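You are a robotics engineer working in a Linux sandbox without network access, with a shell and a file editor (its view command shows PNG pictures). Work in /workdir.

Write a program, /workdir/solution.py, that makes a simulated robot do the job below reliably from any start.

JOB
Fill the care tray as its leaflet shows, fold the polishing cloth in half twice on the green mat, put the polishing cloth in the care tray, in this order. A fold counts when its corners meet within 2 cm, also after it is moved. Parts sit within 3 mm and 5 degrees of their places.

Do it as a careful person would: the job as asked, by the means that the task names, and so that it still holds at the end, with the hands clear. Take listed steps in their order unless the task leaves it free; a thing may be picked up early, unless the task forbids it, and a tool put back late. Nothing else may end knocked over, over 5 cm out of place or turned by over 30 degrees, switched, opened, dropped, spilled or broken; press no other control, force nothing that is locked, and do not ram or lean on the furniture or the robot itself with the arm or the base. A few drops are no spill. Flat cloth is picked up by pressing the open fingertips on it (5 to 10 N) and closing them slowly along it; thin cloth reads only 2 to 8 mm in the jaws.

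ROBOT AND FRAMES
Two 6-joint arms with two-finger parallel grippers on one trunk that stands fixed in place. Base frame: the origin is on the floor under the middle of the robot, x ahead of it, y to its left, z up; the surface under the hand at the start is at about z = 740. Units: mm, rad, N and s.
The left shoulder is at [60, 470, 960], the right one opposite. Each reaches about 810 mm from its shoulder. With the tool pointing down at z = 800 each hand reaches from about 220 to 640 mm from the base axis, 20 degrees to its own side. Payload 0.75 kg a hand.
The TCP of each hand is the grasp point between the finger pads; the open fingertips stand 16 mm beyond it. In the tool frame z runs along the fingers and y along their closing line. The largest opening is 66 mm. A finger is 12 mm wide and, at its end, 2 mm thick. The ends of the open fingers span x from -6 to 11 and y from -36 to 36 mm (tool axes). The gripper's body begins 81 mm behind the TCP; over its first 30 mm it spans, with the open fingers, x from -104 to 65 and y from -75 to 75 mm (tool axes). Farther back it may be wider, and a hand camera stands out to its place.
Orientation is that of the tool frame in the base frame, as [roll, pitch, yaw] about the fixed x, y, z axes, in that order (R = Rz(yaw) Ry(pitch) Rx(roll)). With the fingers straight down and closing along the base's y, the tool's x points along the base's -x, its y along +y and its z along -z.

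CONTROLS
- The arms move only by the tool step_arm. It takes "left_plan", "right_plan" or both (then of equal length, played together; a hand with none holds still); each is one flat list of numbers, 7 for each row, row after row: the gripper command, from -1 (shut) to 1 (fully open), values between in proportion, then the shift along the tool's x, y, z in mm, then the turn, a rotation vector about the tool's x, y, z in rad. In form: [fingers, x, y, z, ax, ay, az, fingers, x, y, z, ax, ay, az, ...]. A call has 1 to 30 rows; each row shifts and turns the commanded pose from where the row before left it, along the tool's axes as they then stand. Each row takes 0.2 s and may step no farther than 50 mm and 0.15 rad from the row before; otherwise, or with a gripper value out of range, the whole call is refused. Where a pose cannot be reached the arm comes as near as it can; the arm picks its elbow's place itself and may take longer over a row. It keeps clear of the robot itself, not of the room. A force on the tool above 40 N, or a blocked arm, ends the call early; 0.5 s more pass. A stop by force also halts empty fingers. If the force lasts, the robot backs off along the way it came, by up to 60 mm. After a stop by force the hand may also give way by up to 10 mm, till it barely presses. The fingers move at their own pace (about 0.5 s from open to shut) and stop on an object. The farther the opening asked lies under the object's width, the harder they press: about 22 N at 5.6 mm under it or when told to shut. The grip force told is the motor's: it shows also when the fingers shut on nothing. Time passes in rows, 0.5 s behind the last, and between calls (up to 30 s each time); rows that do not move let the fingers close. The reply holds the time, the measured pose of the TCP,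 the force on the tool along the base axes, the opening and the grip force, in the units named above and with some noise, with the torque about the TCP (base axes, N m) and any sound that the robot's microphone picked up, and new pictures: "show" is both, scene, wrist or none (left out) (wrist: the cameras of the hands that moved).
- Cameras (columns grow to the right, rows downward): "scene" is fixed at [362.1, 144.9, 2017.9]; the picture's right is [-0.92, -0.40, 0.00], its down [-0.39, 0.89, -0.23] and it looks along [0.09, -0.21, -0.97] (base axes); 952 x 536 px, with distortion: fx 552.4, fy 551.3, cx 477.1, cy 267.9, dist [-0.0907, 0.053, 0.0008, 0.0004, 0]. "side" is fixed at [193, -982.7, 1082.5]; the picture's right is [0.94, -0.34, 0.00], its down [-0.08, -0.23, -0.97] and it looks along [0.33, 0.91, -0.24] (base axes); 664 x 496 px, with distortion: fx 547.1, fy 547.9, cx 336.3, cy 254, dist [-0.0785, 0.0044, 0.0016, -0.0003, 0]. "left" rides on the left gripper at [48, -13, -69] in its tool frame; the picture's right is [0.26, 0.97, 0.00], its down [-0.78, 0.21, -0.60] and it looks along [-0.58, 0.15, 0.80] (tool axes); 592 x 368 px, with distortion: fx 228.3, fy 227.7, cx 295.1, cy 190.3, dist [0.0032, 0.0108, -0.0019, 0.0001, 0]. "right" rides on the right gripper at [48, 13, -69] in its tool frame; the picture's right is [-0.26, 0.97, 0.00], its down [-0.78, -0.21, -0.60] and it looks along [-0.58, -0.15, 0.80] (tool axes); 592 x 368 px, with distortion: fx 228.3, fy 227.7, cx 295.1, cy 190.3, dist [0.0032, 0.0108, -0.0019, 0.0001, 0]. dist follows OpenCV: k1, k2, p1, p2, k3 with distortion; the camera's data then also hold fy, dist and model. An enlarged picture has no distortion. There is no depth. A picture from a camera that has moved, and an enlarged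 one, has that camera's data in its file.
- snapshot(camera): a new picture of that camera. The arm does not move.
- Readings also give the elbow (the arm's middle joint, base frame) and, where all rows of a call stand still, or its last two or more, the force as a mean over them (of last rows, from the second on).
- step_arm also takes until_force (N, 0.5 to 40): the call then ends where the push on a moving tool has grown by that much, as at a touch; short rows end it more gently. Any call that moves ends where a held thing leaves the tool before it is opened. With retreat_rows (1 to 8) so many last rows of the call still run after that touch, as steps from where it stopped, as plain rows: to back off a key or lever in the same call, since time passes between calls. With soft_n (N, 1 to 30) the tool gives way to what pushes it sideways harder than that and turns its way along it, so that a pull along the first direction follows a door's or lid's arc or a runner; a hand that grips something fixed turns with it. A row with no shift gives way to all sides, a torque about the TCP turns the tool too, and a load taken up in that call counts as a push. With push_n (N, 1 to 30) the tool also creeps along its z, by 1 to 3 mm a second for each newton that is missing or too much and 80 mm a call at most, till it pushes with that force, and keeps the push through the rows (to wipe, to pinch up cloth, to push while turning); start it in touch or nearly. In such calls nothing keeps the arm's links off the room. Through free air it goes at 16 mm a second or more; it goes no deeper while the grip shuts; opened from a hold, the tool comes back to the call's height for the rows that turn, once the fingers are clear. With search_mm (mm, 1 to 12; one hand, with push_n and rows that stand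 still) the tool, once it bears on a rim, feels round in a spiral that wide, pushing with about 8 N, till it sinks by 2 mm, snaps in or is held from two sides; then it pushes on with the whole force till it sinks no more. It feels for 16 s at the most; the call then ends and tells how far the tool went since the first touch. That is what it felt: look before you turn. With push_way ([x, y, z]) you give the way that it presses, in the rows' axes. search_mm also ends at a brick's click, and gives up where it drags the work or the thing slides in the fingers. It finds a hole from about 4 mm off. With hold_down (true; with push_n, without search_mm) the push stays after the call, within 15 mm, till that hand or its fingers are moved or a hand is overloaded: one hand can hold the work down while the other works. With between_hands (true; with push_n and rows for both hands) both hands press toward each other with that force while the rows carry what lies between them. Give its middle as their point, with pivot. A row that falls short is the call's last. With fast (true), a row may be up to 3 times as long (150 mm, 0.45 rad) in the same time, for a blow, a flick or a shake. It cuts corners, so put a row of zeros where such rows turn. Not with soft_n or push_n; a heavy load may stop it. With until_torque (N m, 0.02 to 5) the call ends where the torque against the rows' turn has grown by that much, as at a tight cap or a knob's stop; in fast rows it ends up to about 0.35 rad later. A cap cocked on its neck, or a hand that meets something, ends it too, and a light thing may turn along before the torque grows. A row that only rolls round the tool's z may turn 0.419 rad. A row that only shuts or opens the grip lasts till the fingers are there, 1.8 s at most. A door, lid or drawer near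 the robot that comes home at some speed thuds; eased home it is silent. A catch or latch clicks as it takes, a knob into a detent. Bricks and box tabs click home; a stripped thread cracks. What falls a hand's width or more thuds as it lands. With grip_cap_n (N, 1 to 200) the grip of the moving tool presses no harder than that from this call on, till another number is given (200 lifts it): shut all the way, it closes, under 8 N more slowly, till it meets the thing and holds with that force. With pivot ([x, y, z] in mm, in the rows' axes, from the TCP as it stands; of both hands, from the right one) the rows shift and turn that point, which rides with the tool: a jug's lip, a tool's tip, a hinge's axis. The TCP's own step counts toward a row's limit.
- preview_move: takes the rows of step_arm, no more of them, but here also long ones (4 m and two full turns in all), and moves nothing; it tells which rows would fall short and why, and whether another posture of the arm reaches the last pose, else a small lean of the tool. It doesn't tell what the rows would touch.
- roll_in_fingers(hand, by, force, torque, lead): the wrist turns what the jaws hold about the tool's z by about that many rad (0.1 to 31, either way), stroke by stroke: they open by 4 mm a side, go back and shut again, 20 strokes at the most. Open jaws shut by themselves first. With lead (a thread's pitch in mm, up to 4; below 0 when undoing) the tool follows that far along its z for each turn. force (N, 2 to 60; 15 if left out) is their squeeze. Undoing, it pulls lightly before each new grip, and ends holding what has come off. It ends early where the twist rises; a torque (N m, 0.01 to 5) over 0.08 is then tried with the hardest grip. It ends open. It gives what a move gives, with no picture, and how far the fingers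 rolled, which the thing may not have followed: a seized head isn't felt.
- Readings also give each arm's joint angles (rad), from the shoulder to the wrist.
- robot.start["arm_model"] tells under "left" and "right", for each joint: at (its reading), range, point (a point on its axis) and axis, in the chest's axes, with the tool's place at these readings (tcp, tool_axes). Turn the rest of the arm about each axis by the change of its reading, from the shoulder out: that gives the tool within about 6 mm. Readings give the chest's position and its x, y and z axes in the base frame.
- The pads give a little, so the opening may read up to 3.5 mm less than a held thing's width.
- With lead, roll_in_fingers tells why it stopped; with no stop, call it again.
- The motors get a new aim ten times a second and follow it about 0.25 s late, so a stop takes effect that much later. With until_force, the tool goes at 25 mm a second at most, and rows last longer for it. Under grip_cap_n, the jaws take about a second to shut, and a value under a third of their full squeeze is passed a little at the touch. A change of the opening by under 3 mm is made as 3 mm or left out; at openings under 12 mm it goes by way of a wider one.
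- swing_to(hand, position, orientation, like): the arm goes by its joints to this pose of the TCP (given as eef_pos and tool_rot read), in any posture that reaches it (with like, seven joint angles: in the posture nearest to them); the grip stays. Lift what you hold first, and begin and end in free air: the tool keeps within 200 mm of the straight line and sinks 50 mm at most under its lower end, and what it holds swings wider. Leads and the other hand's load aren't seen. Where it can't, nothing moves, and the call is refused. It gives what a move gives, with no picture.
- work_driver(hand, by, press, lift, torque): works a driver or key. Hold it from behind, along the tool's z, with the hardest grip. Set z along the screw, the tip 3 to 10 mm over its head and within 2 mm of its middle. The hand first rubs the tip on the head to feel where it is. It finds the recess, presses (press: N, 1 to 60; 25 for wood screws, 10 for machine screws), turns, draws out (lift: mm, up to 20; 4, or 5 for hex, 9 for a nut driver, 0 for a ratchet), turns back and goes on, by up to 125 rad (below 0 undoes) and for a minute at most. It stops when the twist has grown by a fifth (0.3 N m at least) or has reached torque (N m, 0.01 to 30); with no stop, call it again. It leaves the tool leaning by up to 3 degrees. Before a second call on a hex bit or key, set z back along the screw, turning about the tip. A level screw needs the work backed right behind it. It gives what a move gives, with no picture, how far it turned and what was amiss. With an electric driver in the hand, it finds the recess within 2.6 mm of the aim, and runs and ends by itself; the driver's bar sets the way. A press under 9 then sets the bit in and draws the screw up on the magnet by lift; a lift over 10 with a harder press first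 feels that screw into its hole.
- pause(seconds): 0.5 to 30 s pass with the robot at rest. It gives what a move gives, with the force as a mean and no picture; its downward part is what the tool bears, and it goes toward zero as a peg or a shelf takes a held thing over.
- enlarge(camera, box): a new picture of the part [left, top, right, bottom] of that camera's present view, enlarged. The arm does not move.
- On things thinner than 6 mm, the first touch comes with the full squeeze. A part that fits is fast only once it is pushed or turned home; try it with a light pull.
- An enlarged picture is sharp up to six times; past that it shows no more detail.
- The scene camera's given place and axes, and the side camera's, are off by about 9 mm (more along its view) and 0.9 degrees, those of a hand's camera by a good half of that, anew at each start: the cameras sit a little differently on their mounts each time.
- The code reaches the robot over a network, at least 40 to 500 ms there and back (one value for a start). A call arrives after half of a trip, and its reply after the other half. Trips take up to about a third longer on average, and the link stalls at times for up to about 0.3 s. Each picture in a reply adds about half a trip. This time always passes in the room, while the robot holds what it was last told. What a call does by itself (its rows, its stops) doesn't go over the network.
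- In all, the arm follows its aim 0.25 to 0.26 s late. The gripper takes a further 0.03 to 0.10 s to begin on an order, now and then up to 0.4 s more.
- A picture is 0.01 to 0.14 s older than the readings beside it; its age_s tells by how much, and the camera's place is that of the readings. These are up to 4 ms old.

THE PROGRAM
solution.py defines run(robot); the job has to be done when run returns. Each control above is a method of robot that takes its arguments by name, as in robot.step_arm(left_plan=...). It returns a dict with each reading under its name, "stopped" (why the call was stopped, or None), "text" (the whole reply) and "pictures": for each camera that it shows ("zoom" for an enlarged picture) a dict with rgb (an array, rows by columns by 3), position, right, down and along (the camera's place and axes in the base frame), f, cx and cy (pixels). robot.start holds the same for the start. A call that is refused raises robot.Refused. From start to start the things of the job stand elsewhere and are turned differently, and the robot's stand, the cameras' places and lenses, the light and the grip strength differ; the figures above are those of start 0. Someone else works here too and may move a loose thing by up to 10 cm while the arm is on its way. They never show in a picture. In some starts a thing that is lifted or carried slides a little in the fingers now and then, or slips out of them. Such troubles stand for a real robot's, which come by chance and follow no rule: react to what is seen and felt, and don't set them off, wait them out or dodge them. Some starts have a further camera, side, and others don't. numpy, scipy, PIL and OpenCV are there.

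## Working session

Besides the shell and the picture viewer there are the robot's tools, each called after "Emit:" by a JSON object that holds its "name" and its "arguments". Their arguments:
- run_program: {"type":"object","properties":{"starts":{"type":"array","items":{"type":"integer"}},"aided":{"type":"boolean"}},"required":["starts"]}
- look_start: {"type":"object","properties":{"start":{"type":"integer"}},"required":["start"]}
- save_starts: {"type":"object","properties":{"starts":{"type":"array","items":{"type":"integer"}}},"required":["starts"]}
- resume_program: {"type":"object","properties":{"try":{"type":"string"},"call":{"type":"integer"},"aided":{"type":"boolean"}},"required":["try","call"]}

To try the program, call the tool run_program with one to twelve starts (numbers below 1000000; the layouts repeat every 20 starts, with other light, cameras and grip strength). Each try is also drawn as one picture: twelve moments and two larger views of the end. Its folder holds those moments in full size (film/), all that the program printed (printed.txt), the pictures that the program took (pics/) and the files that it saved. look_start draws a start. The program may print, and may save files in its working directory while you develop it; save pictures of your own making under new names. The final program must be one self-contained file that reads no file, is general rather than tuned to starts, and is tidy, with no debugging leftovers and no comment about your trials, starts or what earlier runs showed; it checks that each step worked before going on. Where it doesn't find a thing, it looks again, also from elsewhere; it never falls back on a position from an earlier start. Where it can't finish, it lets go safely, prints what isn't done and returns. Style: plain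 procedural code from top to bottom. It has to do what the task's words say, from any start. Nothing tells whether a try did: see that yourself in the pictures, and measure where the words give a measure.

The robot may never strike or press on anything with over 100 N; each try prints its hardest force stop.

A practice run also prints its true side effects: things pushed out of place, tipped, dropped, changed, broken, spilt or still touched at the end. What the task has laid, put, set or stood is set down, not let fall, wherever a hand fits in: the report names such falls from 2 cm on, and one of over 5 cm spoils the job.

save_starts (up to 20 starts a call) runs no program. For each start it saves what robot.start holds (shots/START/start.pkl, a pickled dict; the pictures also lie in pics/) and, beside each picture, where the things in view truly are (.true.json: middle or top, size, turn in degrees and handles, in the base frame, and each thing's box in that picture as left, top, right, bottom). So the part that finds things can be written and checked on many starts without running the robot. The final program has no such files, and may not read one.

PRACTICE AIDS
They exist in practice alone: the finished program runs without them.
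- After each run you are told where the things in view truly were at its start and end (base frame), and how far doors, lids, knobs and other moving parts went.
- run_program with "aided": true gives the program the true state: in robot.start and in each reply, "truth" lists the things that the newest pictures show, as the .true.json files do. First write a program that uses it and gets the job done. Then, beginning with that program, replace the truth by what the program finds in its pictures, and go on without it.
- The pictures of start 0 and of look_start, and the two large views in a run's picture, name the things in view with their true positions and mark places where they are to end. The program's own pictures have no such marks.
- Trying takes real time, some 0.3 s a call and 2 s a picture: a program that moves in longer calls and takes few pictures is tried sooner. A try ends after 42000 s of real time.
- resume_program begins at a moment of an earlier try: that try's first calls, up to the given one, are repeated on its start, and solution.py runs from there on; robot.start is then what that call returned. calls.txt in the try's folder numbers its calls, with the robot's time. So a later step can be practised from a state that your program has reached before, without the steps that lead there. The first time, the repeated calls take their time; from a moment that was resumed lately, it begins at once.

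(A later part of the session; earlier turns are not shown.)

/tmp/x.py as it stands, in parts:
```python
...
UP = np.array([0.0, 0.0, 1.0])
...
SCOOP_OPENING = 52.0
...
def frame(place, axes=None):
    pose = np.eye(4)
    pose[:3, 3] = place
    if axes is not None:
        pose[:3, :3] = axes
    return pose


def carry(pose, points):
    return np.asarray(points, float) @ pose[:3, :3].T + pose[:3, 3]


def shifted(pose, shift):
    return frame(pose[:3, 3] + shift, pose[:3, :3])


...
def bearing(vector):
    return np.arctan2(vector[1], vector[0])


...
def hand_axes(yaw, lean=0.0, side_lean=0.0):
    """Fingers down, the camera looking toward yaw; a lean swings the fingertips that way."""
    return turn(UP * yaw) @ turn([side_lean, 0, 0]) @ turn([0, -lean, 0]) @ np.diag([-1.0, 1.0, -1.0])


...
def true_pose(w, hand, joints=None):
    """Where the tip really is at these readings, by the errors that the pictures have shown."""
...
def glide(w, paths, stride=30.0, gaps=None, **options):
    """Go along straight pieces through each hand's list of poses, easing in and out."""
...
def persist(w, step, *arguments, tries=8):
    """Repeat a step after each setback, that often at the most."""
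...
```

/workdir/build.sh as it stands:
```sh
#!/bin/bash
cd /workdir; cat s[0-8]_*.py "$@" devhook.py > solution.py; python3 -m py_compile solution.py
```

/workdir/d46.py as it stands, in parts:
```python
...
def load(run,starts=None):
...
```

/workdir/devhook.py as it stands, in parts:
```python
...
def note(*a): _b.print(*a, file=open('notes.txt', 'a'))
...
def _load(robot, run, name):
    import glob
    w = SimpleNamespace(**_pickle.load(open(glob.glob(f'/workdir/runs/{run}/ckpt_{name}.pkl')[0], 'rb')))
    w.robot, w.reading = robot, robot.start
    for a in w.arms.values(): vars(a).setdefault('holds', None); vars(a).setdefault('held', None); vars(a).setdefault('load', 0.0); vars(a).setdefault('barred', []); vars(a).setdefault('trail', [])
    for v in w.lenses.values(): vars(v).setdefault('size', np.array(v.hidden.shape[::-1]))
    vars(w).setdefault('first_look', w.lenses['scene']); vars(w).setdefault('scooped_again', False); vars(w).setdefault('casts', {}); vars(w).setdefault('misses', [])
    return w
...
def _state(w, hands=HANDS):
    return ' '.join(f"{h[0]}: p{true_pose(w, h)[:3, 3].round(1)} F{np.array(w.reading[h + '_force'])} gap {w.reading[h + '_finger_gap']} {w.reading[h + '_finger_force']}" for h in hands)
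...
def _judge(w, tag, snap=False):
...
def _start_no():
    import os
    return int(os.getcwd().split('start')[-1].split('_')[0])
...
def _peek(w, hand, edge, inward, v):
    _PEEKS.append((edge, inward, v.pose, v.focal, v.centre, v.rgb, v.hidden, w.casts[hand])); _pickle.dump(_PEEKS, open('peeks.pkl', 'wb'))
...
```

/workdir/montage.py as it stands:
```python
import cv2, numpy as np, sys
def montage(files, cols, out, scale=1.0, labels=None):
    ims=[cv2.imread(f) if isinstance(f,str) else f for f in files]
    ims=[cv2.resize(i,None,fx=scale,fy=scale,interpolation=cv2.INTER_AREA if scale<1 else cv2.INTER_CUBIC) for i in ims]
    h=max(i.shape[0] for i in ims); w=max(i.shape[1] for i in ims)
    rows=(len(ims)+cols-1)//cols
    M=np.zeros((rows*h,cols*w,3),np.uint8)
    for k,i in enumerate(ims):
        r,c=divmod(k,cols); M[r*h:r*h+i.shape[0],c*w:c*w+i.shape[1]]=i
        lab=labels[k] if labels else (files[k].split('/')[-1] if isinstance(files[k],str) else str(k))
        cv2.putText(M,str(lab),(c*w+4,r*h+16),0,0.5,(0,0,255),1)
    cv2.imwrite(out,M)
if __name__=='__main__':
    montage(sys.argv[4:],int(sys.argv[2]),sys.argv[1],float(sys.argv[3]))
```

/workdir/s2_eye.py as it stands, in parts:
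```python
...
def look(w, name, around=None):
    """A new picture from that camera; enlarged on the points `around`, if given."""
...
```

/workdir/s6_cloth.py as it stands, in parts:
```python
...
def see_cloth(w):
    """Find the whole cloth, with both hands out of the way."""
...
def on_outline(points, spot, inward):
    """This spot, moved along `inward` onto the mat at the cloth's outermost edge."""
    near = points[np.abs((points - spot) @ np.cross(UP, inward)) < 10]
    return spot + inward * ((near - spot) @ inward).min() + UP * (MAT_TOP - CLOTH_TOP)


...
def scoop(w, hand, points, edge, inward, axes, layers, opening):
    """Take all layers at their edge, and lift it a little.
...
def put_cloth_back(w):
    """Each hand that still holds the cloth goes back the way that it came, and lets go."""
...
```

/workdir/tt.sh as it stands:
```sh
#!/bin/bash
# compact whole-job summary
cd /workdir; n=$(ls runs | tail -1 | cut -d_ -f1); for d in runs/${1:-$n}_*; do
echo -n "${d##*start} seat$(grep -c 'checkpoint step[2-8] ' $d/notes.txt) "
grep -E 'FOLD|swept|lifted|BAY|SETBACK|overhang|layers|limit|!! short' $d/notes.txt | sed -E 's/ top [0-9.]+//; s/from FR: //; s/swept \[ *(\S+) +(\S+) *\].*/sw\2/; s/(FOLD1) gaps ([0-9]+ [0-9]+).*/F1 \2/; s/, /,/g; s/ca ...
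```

```bash
cd /workdir && ./tt.sh 122; python3 d105.py 122; for s in 595 590; do echo == $s; sed -n '/fold 2:/,$p' runs/122_start$s/notes.txt | grep -v "  step\|cloth \[\[" | cut -c1-150 | tail -48; done
```

```text
580 seat7 F1 2 2 sw33.6 l4.7 27 F2 13 [0,1,-2] [-6,-6,6] [-5,-10,2] sh[0 0] ap 16.6 | oh 6.2 sw32.9 l3.7 27 BAY 11 [-2,1,-2] [3,-4,4] [0,-9,2] 
581 seat7 F1 5 4 sw31.5 l5.3 22 F1 6 2 F2 13 [1,1,-2] [-6,6,8] [-5,1,4] sh[ 0. -3.] ap 8.4 | oh -1.1 sw36.7 l3.7 22 BAY 9 [1,8,-2] [2,7,5] [0,1,2] 
582 seat7  SHORT F1 2 2 sw30.6 l4.3 33 F1 5 3 F2 13 [-2,-3,-1] [-5,6,8] [-8,-3,5] sh[ 0. -4.] ap 10.2 | oh -1.9 sw34. l3.5 33 BAY 9 [-1,2,-2] [-1,7,6] [-4,1,4] 
583 seat7 F1 2 2 sw39.3 l4.9 33 F1 6 3 F2 16 [0,-2,-2] [-3,8,10] [-3,2,4] sh[ 0. -5.] ap 12.3 | oh -2.2 sw37.4 l3.7 33 BAY 12 [-1,2,-2] [5,10,5] [3,4,2] 
585 seat7 F1 2 2 sw35.1 l6.5 13 F1 4 2 F2 11 [2,-1,-2] [-2,6,5] [-2,2,3] sh[ 0. -5.] ap 8.7 | oh -1.6 sw36.5 l4.0 24 BAY 9 [2,9,-2] [2,8,4] [2,4,2] 
587 seat7 F1 3 2 sw33.4 l4.6 33 F1 5 2 F2 13 [0,-1,-2] [-6,7,7] [-4,2,3] sh[ 0. -4.] ap 10.3 | oh -1.3 sw33.6 l3.8 32 BAY 8 [-2,3,-2] [-1,7,4] [-1,3,2] 
588 seat7 F1 2 2 sw34.9 l4.9 33 F1 4 2 F2 12 [-1,-2,-1] [-10,0,7] [-9,-6,3] sh[ 2. -1.] ap 10.7 | oh -1.4 sw35.5 l7.2 16 BAY 9 [0,1,-2] [0,7,5] [-5,0,3] 
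590 seat7 F1 2 2 sw38.5 !left hand did not get the cloth 305 sw34.8 l2.6 15 !left hand may hold only the upper layer 328 sw34.4 !left hand did not get the cloth 348 sw38.7 !left hand did not get the cloth 368 sw37.2 l2.9 21 F1 7 4 F2 22 [-1,-3,-2] [-10,15,7] [-5,4,6] sh[ 2. -14.] ap 22.7 F2 sq16 18 [0,0,-2] [-13,1,11] [-9,-5,9] sh[ 4. -2.] ap 13.6 | oh -0.9 sw33.6 l7.2 14 BAY 12 [0,1,-2] [-4,9,6] [-2,2,5] 
593 seat7 F1 2 2 sw30.6 l4.8 33 F1 4 3 F2 12 [0,-2,-2] [-6,2,7] [-7,-3,4] sh[ 0. -2.] ap 8.4 | oh -1.6 sw35.3 l5.8 33 BAY 11 [0,1,-2] [-1,8,6] [-3,2,4] 
595 seat7 F1 2 2 sw28.3 l4.8 34 F1 4 2 F2 16 [0,0,-2] [-9,7,9] [-7,0,5] sh[ 0. -5.] ap 12.4 | oh -2.5 sw32.9 l3.9 33 BAY 48 [-43,22,0] [-2,6,11] [-3,2,7] 
596 seat7 F1 2 2 sw31.3 l5.2 23 F1 4 2 F2 14 [1,1,-1] [-4,9,9] [-2,5,5] sh[ 0. -7.] ap 10.7 | oh -2.2 sw36. l3.7 33 BAY 9 [3,4,-1] [2,7,5] [3,2,4] 
600 seat7 F1 2 2 sw28.6 l6.2 12 F2 9 [1,0,-1] [-4,-2,6] [-4,-5,3] sh[0 0] ap 11.5 | oh 0.2 sw41.5 l4.2 23 BAY 13 [-5,3,-2] [6,8,4] [3,3,2] 
left True 12
 mean [-0.9  1.3 23.3 -0.6  0.3 12.3  0.1 -0.7  6.8]
 sd   [1.1 2.3 1.2 1.3 2.1 2.5 0.9 1.5 1.3]  sd of last leg [1.  1.2] corr y 0.81
left False 2
 mean [ 0.6 -2.5 24.5 -1.6  1.  11.6 -0.9  0.8  6.6]
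 sd   [0.5 0.3 0.3 0.2 0.  0.8 0.4 0.2 0.2]  sd of last leg [0.3 0.1] corr y 1.0
right True 12
 mean [-0.7  0.9 20.1 -0.8 -0.6 16.3 -0.4 -0.3  8.3]
 sd   [1.7 2.2 1.9 1.  1.6 1.3 1.  1.5 3.5]  sd of last leg [0.9 2. ] corr y 0.2
right False 3
 mean [ 1.2  0.7 28.1  1.1  1.9 10.1  0.4  1.1  6. ]
 sd   [1.4 1.8 2.2 0.4 0.9 1.5 0.8 1.2 0.6]  sd of last leg [0.7 1.1] corr y 0.43
== 595
fold 2: left lean 0 tilt 6 pull 60 length 289
   outside 0
   land left [-1.2  0.7]
   felt [-13.5  38.6] [3.2 2.1] 4.1
   jog 1.8 [-3.1 32.5] [0.3 6.3] 11.4
   swept [14.8 28.3] [0.6 4.2] 15.1
   closed 14.0 2
   shut 4.8 33
   lifted 4.8 34
   pulled [-5. 56.  0.] yaw -91.4 taut 260.1
FOLD1 gaps 4 2 [-3, -1, -3] [0, -1, -2] top 787.0
   laid [ 1.  2. -0.] 4.8
FOLD2 worst 16 from FR: NR [0, 0, -2] NL [-9, 7, 9] FL [-7, 0, 5] top 761.0
checkpoint step11 after call 324
   corner [[-9, 9], [0, 3], [0, 3], [-7, 2]]
   layers [-6.  10.8] 2.0 overhang 0 shift [ 0. -5.] apart 12.4
checkpoint step12 after call 328
   tray [ 0.23 -0.26  0.03]
carry: lean 0.0 overhang -2.5
   outside 0
   land right [-0.8  2. ]
   felt [-8.4 43.7] [1.7 2.7] 7.0
   jog 2.3 [ 1.8 39.8] [0.4 5.9] 8.7
   !! 341 stopped in row 7 (right hand): the held thing left the tool; the commanded pose is now the measured one
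   swept [20.5 32.9] [0.4 4.9] 14.2
   closed 13.2 2
   shut 3.9 33
   lifted 3.9 33
   tray [ 0.12  0.01 -0.  ]
   over 3.9
BAY worst 48 from FR: NR [-43, 22, 0] NL [-2, 6, 11] FL [-3, 2, 7] top 767.0
   hull in bay [[-70.0, 61.0], [-67.0, -83.0], [64.0, -80.0], [74.0, 57.0]]
checkpoint step13 after call 356
== 590
   outside 0
   land left [-2.8 -2. ]
   felt [-10.6  41.2] [3.5 2.8] 8.1
   jog 1.3 [ 6. 41.] [1.6 7.6] 16.0
   swept [24.5 38.7] [1.7 5.2] 11.3
   closed 14.6 1
   weak 9.4 20.9
   shut 9.2 21
SETBACK the left hand did not get the cloth 368
fold 2: left lean 0 tilt 0 pull 60 length 284
   outside 0
   land left [-0.4 -0.5]
   felt [-12.1  39.3] [3.5 2.6] 14.4
   jog 1.3 [ 2.1 37.6] [1.3 6.9] 6.7
   swept [23.3 37.2] [1.4 4.9] 10.9
   closed 14.3 0
   shut 3.7 21
   lifted 2.9 21
   pulled [ 4. 64.  0.] yaw -91.0 taut 247.3
FOLD1 gaps 7 4 [-4, -5, 2] [-1, -3, -2] top 796.0
   laid [1. 1. 2.] 2.8
FOLD2 worst 22 from FR: NR [-1, -3, -2] NL [-10, 15, 7] FL [-5, 4, 6] top 760.0
checkpoint step11 after call 394
   corner [[-11, 20], [-1, 2], [0, 5], [-5, 9]]
   layers [-9.75 20.55] 9.5 overhang 0 shift [  2. -14.] apart 22.7
   drawn [  2. -14.] [ -3.3 -12.6  -5.4] z 10.0
FOLD2 sq16 worst 18 from FR: NR [0, 0, -2] NL [-13, 1, 11] FL [-9, -5, 9] top 761.0
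   corner [[-14, 7], [-1, 6], [-1, 6], [-10, 1]]
   layers [-12.5   5.8] 0 overhang 0.3 shift [ 4. -2.] apart 13.6
checkpoint step12 after call 408
   tray [0.54 0.21 0.07]
carry: lean 0.0 overhang -0.9
   outside 0
   land right [0.9 2.9]
   land right [-0.7 -0.7]
   felt [-9.7 41.4] [1.6 2.8] 10.1
   jog 2.7 [-2.  37.1] [0.1 5.5] 9.3
   !! 428 stopped in row 7 (right hand): the held thing left the tool; the commanded pose is now the measured one
   swept [21.3 33.6] [0.4 4.7] 15.0
   closed 13.0 3
   weak 7.6 12.5
   shut 7.4 14
   lifted 7.2 14
   tray [ 0.4   0.05 -0.08]
   over 7.1
BAY worst 12 from FR: NR [0, 1, -2] NL [-4, 9, 6] FL [-2, 2, 5] top 767.0
   hull in bay [[-82.0, 53.0], [-72.0, -90.0], [63.0, -86.0], [60.0, 59.0]]
checkpoint step13 after call 441
```

```bash
cd /workdir && cat d97.py; cat d99.py; python3 - <<'EOF'
import pickle
L=pickle.load(open('runs/122_start595/log.pkl','rb'))
for k in range(326,len(L)):
    n,kw,r=L[k]
    c=[x for x in r.get('truth',[]) if x['name']=='polishing cloth']
    print(k,n,kw.get('camera',''),kw.get('push_n',''),len(kw.get('right_plan',[]))//7,r.get('right_finger_gap'),r.get('right_finger_force'),r.get('right_eef_pos'),list(r['pictures']),c[0]['own_corners'] if c and r['pictures'] else '')
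EOF
sed -n '/checkpoint step12/,$p' runs/122_start595/notes.txt | grep step
```

```text
import sys,pickle,cv2,numpy as np
from montage import montage
ims=[];lab=[]
for a in sys.argv[2:]:
    d,k0,k1=a.split(':'); L=pickle.load(open(f"runs/{d.replace('_','_start')}/log.pkl",'rb'))
    for k in range(int(k0),min(int(k1)+1,len(L))):
        if L[k][0]!='enlarge': continue
        for c,p in L[k][2]['pictures'].items():
            im=cv2.imdecode(p['png'],1); s=min(480/im.shape[1],300/im.shape[0]); ims.append(cv2.resize(im,None,fx=s,fy=s,interpolation=cv2.INTER_AREA)); lab.append(f"{d[-3:]} {k} {L[k][1]['camera']}")
montage(ims,int(sys.argv[1]),'v/a.png',labels=lab); print(len(ims))
import glob,re,sys,numpy as np
rows=[]
for d in sorted(sum([glob.glob(f'runs/{r}_start*') for r in sys.argv[1:]],[])):
    try: t=open(d+'/notes.txt').read()
    except: continue
    for n,b in enumerate(t.split('carry: lean')[1:]):
        num=lambda tag:[float(x) for x in re.findall(r'-?\d+\.?\d*',re.search(tag+r'(.*)',b)[1])]
        try: f,j,s=num('felt'),num('jog'),num('swept'); c=num('closed'); sh=num('shut')
        except: continue
        l=num('lifted')[0] if 'lifted' in b else -1
        bay=num('BAY')[0] if 'BAY' in b else -1
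        h=b.split('\n')[0]
        rows.append((s[1],f"{d[5:8]}_{d[-3:]} #{n}{h[:4]} oh{h.split()[-1]:>5} th {j[0]:.1f} felt {f[1]:.0f} | jog {j[1]:5.1f} {j[2]:5.1f} z {j[3]:4.1f} | sw {s[0]:5.1f} {s[1]:5.1f} dz {s[2]-j[3]:4.1f} {s[3]-j[3]:4.1f} | cl {c[0]} sh {sh[0]} l {l} bay {bay} {'FORCE' if 'limit' in b else ''}"))
for _,r in sorted(rows): print(r)
326 enlarge scene  0 None None None ['zoom'] [[480.0, -23.0, 754.0], [489.0, -30.0, 743.0], [489.0, -30.0, 745.0], [482.0, -30.0, 750.0]]
327 step_arm   24 66.1 0.1 [469.5, -19.2, 808.6] [] 
328 enlarge right  0 None None None ['zoom'] [[480.0, -23.0, 754.0], [489.0, -30.0, 743.0], [489.0, -30.0, 745.0], [482.0, -30.0, 750.0]]
329 step_arm   18 66.1 0.1 [266.2, -576.3, 1006.3] [] 
330 snapshot scene  0 None None None ['scene'] [[480.0, -23.0, 754.0], [489.0, -30.0, 743.0], [489.0, -30.0, 745.0], [482.0, -30.0, 750.0]]
331 enlarge scene  0 None None None ['zoom'] [[480.0, -23.0, 754.0], [489.0, -30.0, 743.0], [489.0, -30.0, 745.0], [482.0, -30.0, 750.0]]
332 enlarge scene  0 None None None ['zoom'] [[480.0, -23.0, 754.0], [489.0, -30.0, 743.0], [489.0, -30.0, 745.0], [482.0, -30.0, 750.0]]
333 step_arm   24 52.1 0.1 [420.5, -24.0, 772.5] [] 
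334 enlarge scene  0 None None None ['zoom'] [[480.0, -23.0, 754.0], [489.0, -30.0, 743.0], [489.0, -30.0, 745.0], [482.0, -30.0, 750.0]]
335 step_arm   2 52.1 0.1 [422.9, -21.2, 769.3] [] 
336 step_arm   7 52.1 0.4 [423.9, -20.2, 761.8] [] 
337 step_arm  3.5 5 52.1 0.5 [424.0, -20.2, 760.9] [] 
338 step_arm  3.5 10 38.4 1.8 [425.3, -19.0, 761.9] [] 
339 step_arm  9.0 8 34.2 0.1 [425.4, -19.1, 760.6] [] 
340 step_arm  9.0 7 30.2 0.5 [425.4, -17.2, 760.6] [] 
341 step_arm  9.0 7 27.4 1.7 [425.1, -15.4, 760.5] [] 
342 step_arm  9.0 7 23.8 1.7 [425.3, -14.0, 760.2] [] 
343 step_arm  9.0 7 20.4 1.8 [425.8, -13.3, 760.4] [] 
344 step_arm  9.0 7 17.9 2.6 [425.9, -13.3, 760.6] [] 
345 step_arm  9.0 7 13.2 1.8 [426.7, -16.2, 761.0] [] 
346 step_arm  1.0 5 3.9 32.9 [424.3, -11.3, 764.1] [] 
347 step_arm   4 3.9 32.7 [426.4, -9.3, 773.7] [] 
348 step_arm   13 3.9 32.8 [424.8, 16.2, 907.9] [] 
349 enlarge scene  0 None None None ['zoom'] [[470.0, 0.0, 908.0], [416.0, 6.0, 854.0], [442.0, -22.0, 893.0], [465.0, -3.0, 908.0]]
350 step_arm   22 3.9 33.4 [581.4, -222.7, 919.5] [] 
351 step_arm   20 3.9 32.7 [583.4, -322.2, 799.3] [] 
352 step_arm   4 31.9 0.0 [582.4, -322.5, 795.2] [] 
353 step_arm   8 31.9 0.1 [582.7, -344.8, 854.3] [] 
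354 step_arm   13 31.9 0.1 [260.8, -576.7, 1004.4] [] 
355 snapshot scene  0 None None None ['scene'] [[637.0, -344.0, 756.0], [596.0, -328.0, 745.0], [639.0, -350.0, 745.0], [636.0, -348.0, 752.0]]
356 enlarge scene  0 None None None ['zoom'] [[637.0, -344.0, 756.0], [596.0, -328.0, 745.0], [639.0, -350.0, 745.0], [636.0, -348.0, 752.0]]
checkpoint step12 after call 328
   step 31 [-30.2  -0.1] [2.4] 2.3 0.3 [-1.5, -3.2, 10.2]
   step 28 [-26.8   0.5] [2.3] 2.3 0.2 [-0.4, -0.4, 5.9]
   step 25 [-23.6   0.1] [2.7] 2.4 -0.2 [2.1, 1.5, 9.5]
   step 21 [-20.7  -0.5] [2.8] 2.8 -0.1 [1.4, -0.5, 14.8]
   step 18 [-18.3  -0.7] [3.2] 3.3 -0.0 [-0.4, -3.0, 15.9]
   step 15 [-15.5  -3.1] [4.5] 5.0 0.0 [-3.1, -5.8, 14.2]
checkpoint step13 after call 356
```

```bash
cd /workdir; grep -n "^def look" -A32 s2_eye.py; grep -n "^def is_cloth" -A10 s*.py; grep -n "^def track_tray" -A16 s3_survey.py; cat > q31.py <<'EOF'


def run(robot):
    n = _start_no(); w = _load(robot, f'122_start{n}', 'step12'); w.robot.start.setdefault('truth', [])
    hand = 'right'; arm = w.arms[hand]; arm.load, arm.gap = w.reading['right_finger_gap'], 0.0
    inward = w.leftward; edge = w.lower_edge + w.overhang * inward; far = np.cross(inward, UP)
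    here = true_pose(w, hand); arm.trail = [shifted(here, -UP * 15 - inward * 4), here]
    def peek(tag):
        v = look(w, hand, np.array([edge + far * a + inward * b for a in (-20, 100) for b in (-30, 70)])); _peek(w, hand, edge, inward, v)
        note(tag, _state(w, [hand])); _judge(w, tag)
    peek('15')
    for along, z, tilt in [(35, 30, 6), (45, 45, 12), (60, 50, 12)]:
        glide(w, {hand: [frame(edge + along * inward + UP * z, hand_axes(bearing(inward) - np.pi / 2, 0, np.radians(tilt)))]}, 15)
        peek(f'{along} {z}')
    put_cloth_back(w)
    see_cloth(w); _judge(w, 'FOLD2 back')
    persist(w, square_cloth)
    persist(w, change_cloth, stow_cloth, "folded twice", "in the tray")
EOF
./build.sh q31.py
```

```text
71:def look(w, name, around=None):
72-    """A new picture from that camera; enlarged on the points `around`, if given."""
73-    if around is None:
74-        view = make_view(call(w, "snapshot", camera=name)["pictures"][name], name)
75-    else:
76-        whole = w.lenses[name]
77-        whole.joints = None
78-        place_view(w, whole)
79-        pixels, size = project(whole, around), whole.size
80-        half = size / 2 * np.clip((np.ptp(pixels, axis=0) / size).max(), 1 / 6, 0.9)
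81-        middle = np.clip((pixels.min(0) + pixels.max(0)) / 2, half, size - half)
82-        box = [float(value) for value in np.r_[middle - half, middle + half]]
83-        view = make_view(call(w, "enlarge", camera=name, box=box)["pictures"]["zoom"], name)
84-    if name == "scene":
85-        place_view(w, view)
86-        return view
87-    arm, view.joints = w.arms[name], read_joints(w, name)
88-    pose = chain(arm, view.joints)[0]
89-    if arm.last_look is not None:
90-        travel = difference(pose, arm.last_look)
91-        loosen(w, name, np.exp(-np.linalg.norm(travel[:3]) / 150 - np.linalg.norm(travel[3:]) - 0.01))
92-    arm.last_look = pose
93-    place_view(w, view)
94-    for block in finger_blocks(w.reading[name + "_finger_gap"]):
95-        hide(view, carry(view.pose @ np.linalg.inv(arm.lens), block), int(2 + view.focal[0] / 200))
96-    return view
97-
98-
99-# ---------------------------------------------------------------- edges
100-# An outline is an array of rows: a point on an edge, the way along the edge, the way inward.
101-
102-def straight(start, end, inward, count):
103-    start, end = np.array(start, float), np.array(end, float)
s3_survey.py:45:def is_cloth(w, view, points):
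s3_survey.py-46-    red, green, blue = against_mat(w, view, points)
s3_survey.py-47-    return (green - blue > 0.38) & (np.abs(red - green - 0.31) < 0.2)
s3_survey.py-48-
s3_survey.py-49-
s3_survey.py-50-def largest_patch(mask):
s3_survey.py-51-    labels, count = ndimage.label(mask)
s3_survey.py-52-    return labels == 1 + np.bincount(labels.ravel())[1:].argmax() if count else mask
s3_survey.py-53-
s3_survey.py-54-
s3_survey.py-55-def find_mat(w, view):
--
solution.py:716:def is_cloth(w, view, points):
solution.py-717-    red, green, blue = against_mat(w, view, points)
solution.py-718-    return (green - blue > 0.38) & (np.abs(red - green - 0.31) < 0.2)
solution.py-719-
solution.py-720-
solution.py-721-def largest_patch(mask):
solution.py-722-    labels, count = ndimage.label(mask)
solution.py-723-    return labels == 1 + np.bincount(labels.ravel())[1:].argmax() if count else mask
solution.py-724-
solution.py-725-
solution.py-726-def find_mat(w, view):
104:def track_tray(w):
105-    """Make sure of the tray where it was, or else find it anew."""
106-    before = w.state[4:6].copy()
107-    followed = follow_tray(w)
108-    return followed and np.linalg.norm(w.state[4:6] - before) < 2.5 or find_tray(w, look(w, "scene")) or followed
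109-
110-
111-def go_high(w, hand, goal, height=170.0, stride=40.0):
112-    """Go to a pose by way of free air above the things on the bench."""
113-    here, level = true_pose(w, hand), bench_z(w) + height
114-    path = [shifted(pose, UP * (level - pose[2, 3])) for pose in (here, goal) if pose[2, 3] < level - 5]
115-    return glide(w, {hand: path + [goal]}, stride)
116-
117-
118-def calibrate_arm(w, hand):
119-    """Look at the fingertips over the cloth, then at the mat and tray from several postures."""
120-    side = SIDE[hand]
```

Emit:
{"name": "resume_program", "arguments": {"try": "122_start595", "call": 347, "aided": true}}

```text
start 595: the program ran to its end; ended at 772 s after 47 calls; force stops 0; side effects: none; picture: runs/123_start595/film.png
truly, at the start (base frame, mm): polish tin middle [390.0, 294.0, 758.0], turned 108.0 degrees; oil bottle middle [647.0, 421.0, 784.0], turned -108.0 degrees; wax brush middle [400.0, 411.0, 781.0], turned 1.0 degrees; beech touch up pen middle [550.0, 270.0, 792.0], turned -90.0 degrees; white touch up pen middle [550.0, 350.0, 792.0], turned -90.0 degrees; beech filler stick middle [559.0, 443.0, 770.0], turned -35.0 degrees; white filler stick middle [465.0, 431.0, 770.0], turned -3.0 degrees; polishing cloth middle [518.0, 74.0, 744.0], its own corners [[364.0, 198.0, 743.0], [387.0, -79.0, 743.0], [671.0, -41.0, 743.0], [651.0, 214.0, 743.0]], 94% lying open; green mat top [520.0, 35.0, 742.0], turned -90.0 degrees; care tray top [576.0, -270.0, 744.0], turned -90.0 degrees; care tray middle [520.0, -270.0, 755.0], turned -90.0 degrees
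truly, at the end (base frame, mm): polish tin middle [397.0, -204.0, 764.0], turned 82.0 degrees; oil bottle middle [446.0, -250.0, 790.0], turned 155.0 degrees; wax brush middle [382.0, -266.0, 787.0], turned -104.0 degrees; beech touch up pen middle [450.0, -304.0, 794.0], turned -137.0 degrees; white touch up pen middle [450.0, -349.0, 794.0], turned -120.0 degrees; beech filler stick middle [395.0, -306.0, 776.0], turned -90.0 degrees; white filler stick middle [395.0, -350.0, 776.0], turned -88.0 degrees; polishing cloth middle [576.0, -290.0, 748.0], its own corners [[639.0, -354.0, 752.0], [636.0, -363.0, 745.0], [638.0, -365.0, 747.0], [636.0, -361.0, 750.0]], 27% lying open; green mat top [520.0, 35.0, 742.0], turned -90.0 degrees; care tray top [576.0, -270.0, 744.0], turned -90.0 degrees; riser side middle [415.0, -580.0, 780.0], turned 90.0 degrees; riser divider middle [485.0, -580.0, 780.0], turned 90.0 degrees; riser side middle [555.0, -580.0, 780.0], turned 90.0 degrees; small drawer box middle [620.0, 630.0, 762.0], turned -90.0 degrees
cpu 3.0
```

```bash
cd /workdir && ls runs | tail -3 && grep -v "  step\|cloth \[\[" runs/123_start595/notes.txt | cut -c1-170 && python3 d97.py 2 123_595:0:9
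```

```text
122_start596
122_start600
123_start595
15 r: p[422.5  -0.5 757.7] F[-2.4 -1.9 -0.6] gap 3.9 32.9
15 worst 34 from FR: NR [-4, -1, -21] NL [2, 8, 11] FL [-1, 6, 11] top 778.0
35 30 r: p[421.6   3.5 785.7] F[-5.  -5.3  0. ] gap 3.9 33.3
35 30 worst 62 from FR: NR [-23, -2, -45] NL [3, 12, 10] FL [0, 11, 11] top 809.0
45 45 r: p[420.5   8.2 786.5] F[ 5.4  6.1 -1.5] gap 3.9 32.4
45 45 worst 58 from FR: NR [-20, 2, -38] NL [5, 13, 13] FL [2, 12, 15] top 807.0
60 50 r: p[417.7  24.4 793.9] F[-4.7 -6.5  0.2] gap 3.9 33.1
60 50 worst 51 from FR: NR [-11, 6, -33] NL [8, 13, 14] FL [5, 12, 15] top 814.0
FOLD2 back worst 13 from FR: NR [-9, 2, -2] NL [1, 8, 3] FL [-1, 4, 1] top 765.0
   corner [[-6, 9], [-15, 2], [-6, 1], [-8, 5]]
   layers [-5.5  6.8] 3.5 overhang 7.6 shift [0 0] apart 9.8
   tray [ 0.34 -0.27  0.03]
carry: lean 0.0 overhang -2.5
   outside 0
   land right [-1.8 -0.4]
   felt [-10.5  41. ] [1.9 2.4] 7.1
   jog 2.3 [ 0.2 38.1] [0.1 5.9] 10.3
   swept [24.1 37.3] [0.6 5.3] 14.9
   closed 14.0 0
   weak 5.0 5.7
   shut 4.2 21
   lifted 3.9 21
   tray [ 0.01  0.02 -0.01]
   over 3.9
BAY worst 12 from FR: NR [-2, 2, -2] NL [1, 11, 5] FL [-2, 4, 3] top 759.0
   hull in bay [[-71.0, -89.0], [63.0, -94.0], [75.0, 48.0], [-70.0, 54.0]]
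4
```

View /workdir/v/a.png

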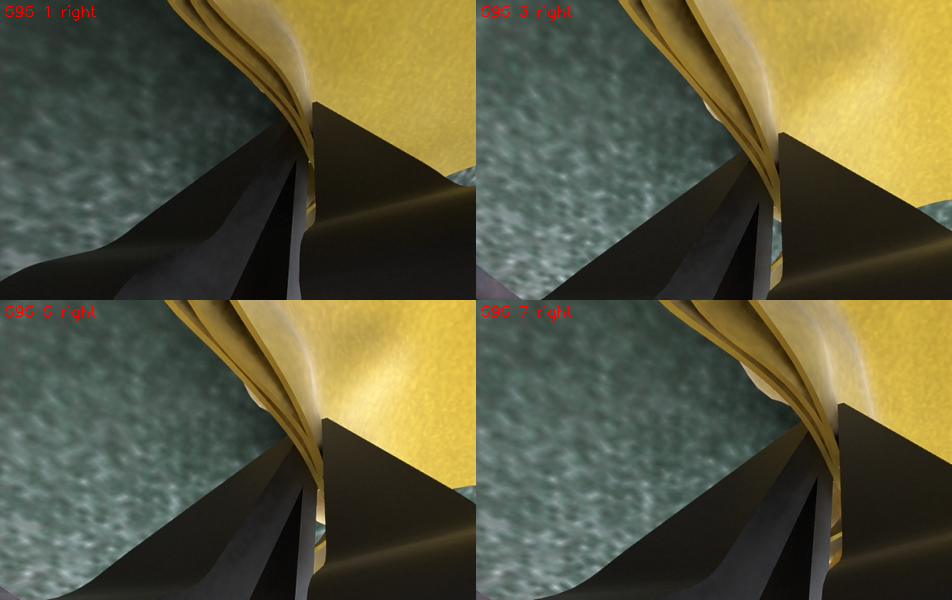

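```bash
cd /workdir; cat > q31.py <<'EOF'


def run(robot):
    n = _start_no(); w = _load(robot, f'122_start{n}', 'step12'); w.robot.start.setdefault('truth', [])
    hand = 'right'; arm = w.arms[hand]; arm.load, arm.gap = w.reading['right_finger_gap'], 0.0
    inward = w.leftward; edge = w.lower_edge + w.overhang * inward; far = np.cross(inward, UP)
    here = true_pose(w, hand); arm.trail = [shifted(here, -UP * 15 - inward * 4), here]
    def peek(tag):
        v = look(w, hand, carry(true_pose(w, hand), [(x, y, 0) for x in (-15, 90) for y in (-70, 70)])); _peek(w, hand, edge, inward, v)
        note(tag, _state(w, [hand])); _judge(w, tag)
    for again in range(2):
        if again:
            corners, points = see_cloth(w); _judge(w, 'FOLD2 back')
            edge = on_outline(points, corners[[1, 2]].mean(0) + far, inward) + w.overhang * inward
            scoop(w, hand, points, edge, inward, hand_axes(bearing(inward) - np.pi / 2, 0), 4, SCOOP_OPENING)
        peek('15')
        for along, z, tilt in [(45, 30, 20), (60, 30, 35), (85, 35, 25), (85, 35, 0)]:
            glide(w, {hand: [frame(edge + along * inward + UP * z, hand_axes(bearing(inward) - np.pi / 2, 0, np.radians(tilt)))]}, 15)
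            peek(f'{along} {z} {tilt}')
        put_cloth_back(w)
    see_cloth(w); _judge(w, 'FOLD2 back')
EOF
./build.sh q31.py
```

```text
(no output)
```

Emit:
{"name": "resume_program", "arguments": {"try": "122_start595", "call": 347, "aided": true}}

```text
start 595: the program ran to its end; ended at 775 s after 53 calls; force stops 0; side effects: none; picture: runs/124_start595/film.png
truly, at the start (base frame, mm): polish tin middle [390.0, 294.0, 758.0], turned 108.0 degrees; oil bottle middle [647.0, 421.0, 784.0], turned -108.0 degrees; wax brush middle [400.0, 411.0, 781.0], turned 1.0 degrees; beech touch up pen middle [550.0, 270.0, 792.0], turned -90.0 degrees; white touch up pen middle [550.0, 350.0, 792.0], turned -90.0 degrees; beech filler stick middle [559.0, 443.0, 770.0], turned -35.0 degrees; white filler stick middle [465.0, 431.0, 770.0], turned -3.0 degrees; polishing cloth middle [518.0, 74.0, 744.0], its own corners [[364.0, 198.0, 743.0], [387.0, -79.0, 743.0], [671.0, -41.0, 743.0], [651.0, 214.0, 743.0]], 94% lying open; green mat top [520.0, 35.0, 742.0], turned -90.0 degrees; care tray top [576.0, -270.0, 744.0], turned -90.0 degrees; care tray middle [520.0, -270.0, 755.0], turned -90.0 degrees
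truly, at the end (base frame, mm): polish tin middle [397.0, -204.0, 764.0], turned 82.0 degrees; oil bottle middle [446.0, -250.0, 790.0], turned 155.0 degrees; wax brush middle [382.0, -266.0, 787.0], turned -104.0 degrees; beech touch up pen middle [450.0, -304.0, 794.0], turned -137.0 degrees; white touch up pen middle [450.0, -349.0, 794.0], turned -120.0 degrees; beech filler stick middle [395.0, -306.0, 776.0], turned -90.0 degrees; white filler stick middle [395.0, -350.0, 776.0], turned -88.0 degrees; polishing cloth middle [424.0, 27.0, 748.0], its own corners [[482.0, -36.0, 746.0], [461.0, -42.0, 743.0], [477.0, -47.0, 743.0], [479.0, -42.0, 744.0]], 24% lying open; green mat top [520.0, 35.0, 742.0], turned -90.0 degrees; care tray top [576.0, -270.0, 744.0], turned -90.0 degrees; riser side middle [415.0, -580.0, 780.0], turned 90.0 degrees; riser divider middle [485.0, -580.0, 780.0], turned 90.0 degrees; riser side middle [555.0, -580.0, 780.0], turned 90.0 degrees; small drawer box middle [620.0, 630.0, 762.0], turned -90.0 degrees
cpu 2.0
```

```bash
cd /workdir && grep -v "  step\|cloth \[\[" runs/124_start595/notes.txt | cut -c1-170 && python3 - <<'EOF'
import pickle,cv2,numpy as np
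from montage import montage
P=pickle.load(open('runs/124_start595/peeks.pkl','rb'))
ims=[cv2.resize(p[5][:,:,::-1].astype(np.uint8),(400,250),interpolation=cv2.INTER_AREA) for p in P]
order=[0,5,1,6,2,7,3,8,4,9]
montage([ims[k] for k in order],4,'v/a.png',labels=[f"{'bad' if k<5 else 'good'} {k%5}" for k in order])
EOF
```

```text
15 r: p[422.5  -0.5 757.7] F[-2.4 -1.9 -0.6] gap 3.9 32.9
15 worst 34 from FR: NR [-4, -1, -21] NL [2, 8, 11] FL [-1, 6, 11] top 778.0
45 30 20 r: p[419.8  11.  774.2] F[-0.2  0.5 -2.9] gap 3.9 33.3
45 30 20 worst 43 from FR: NR [-8, 2, -29] NL [4, 10, 12] FL [0, 8, 13] top 794.0
60 30 35 r: p[421.1  27.4 783.2] F[ 3.5  3.3 -2. ] gap 3.9 32.4
60 30 35 worst 52 from FR: NR [-15, 18, -30] NL [9, 10, 16] FL [2, 7, 14] top 802.0
85 35 25 r: p[419.6  48.7 778.9] F[-4.3 -5.6  0.8] gap 3.9 33.1
85 35 25 worst 50 from FR: NR [-15, 4, -25] NL [10, 14, 17] FL [3, 9, 16] top 800.0
85 35 0 r: p[405.6  25.  777.3] F[0.5 1.4 1.8] gap 3.9 32.9
85 35 0 worst 60 from FR: NR [-11, 1, -37] NL [11, 20, 15] FL [3, 14, 14] top 802.0
FOLD2 back worst 12 from FR: NR [-8, 1, -1] NL [1, 8, 3] FL [-1, 2, 2] top 764.0
   outside 0
   land right [-3.6  3.9]
   land right [ 1.8 -3.5]
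   land right [-0.2 -0.6]
   felt [-12.1  40.3] [1.8 2.5] 7.2
   jog 2.3 [-0.1 37.8] [0.1 6.1] 15.6
   !! 34 stopped in row 7 (right hand): the held thing left the tool; the commanded pose is now the measured one
   swept [19.9 33.2] [0.4 4.7] 16.1
   closed 14.0 3
   weak 8.7 29.5
   shut 7.6 32
   lifted 7.3 30
15 r: p[409.9   0.7 751.9] F[-3.  -1.4 -1.3] gap 7.3 30.5
15 worst 34 from FR: NR [-4, 1, -14] NL [5, 13, 16] FL [2, 7, 12] top 785.0
45 30 20 r: p[410.4  12.3 764.9] F[-1.6 -0.7 -1.4] gap 7.3 31.2
45 30 20 worst 36 from FR: NR [-4, 0, -19] NL [7, 12, 13] FL [3, 5, 9] top 796.0
60 30 35 r: p[413.7  27.7 765. ] F[ 3.7  4.5 -1.9] gap 7.6 31.6
60 30 35 worst 32 from FR: NR [-8, 1, -16] NL [11, 8, 9] FL [6, 4, 9] top 800.0
85 35 25 r: p[412.9  55.  778.6] F[-4.  -4.6  1.3] gap 7.6 31.0
85 35 25 worst 46 from FR: NR [-11, 0, -23] NL [19, 10, 10] FL [14, 6, 12] top 809.0
85 35 0 r: p[394.   21.1 761.7] F[ 5.4  7.9 -0.4] gap 3.6 33.3
85 35 0 worst 56 from FR: NR [-2, -4, -39] NL [13, 17, 11] FL [6, 11, 10] top 799.0
FOLD2 back worst 22 from FR: NR [-16, 5, 0] NL [5, 11, 3] FL [2, 5, 1] top 770.0
```

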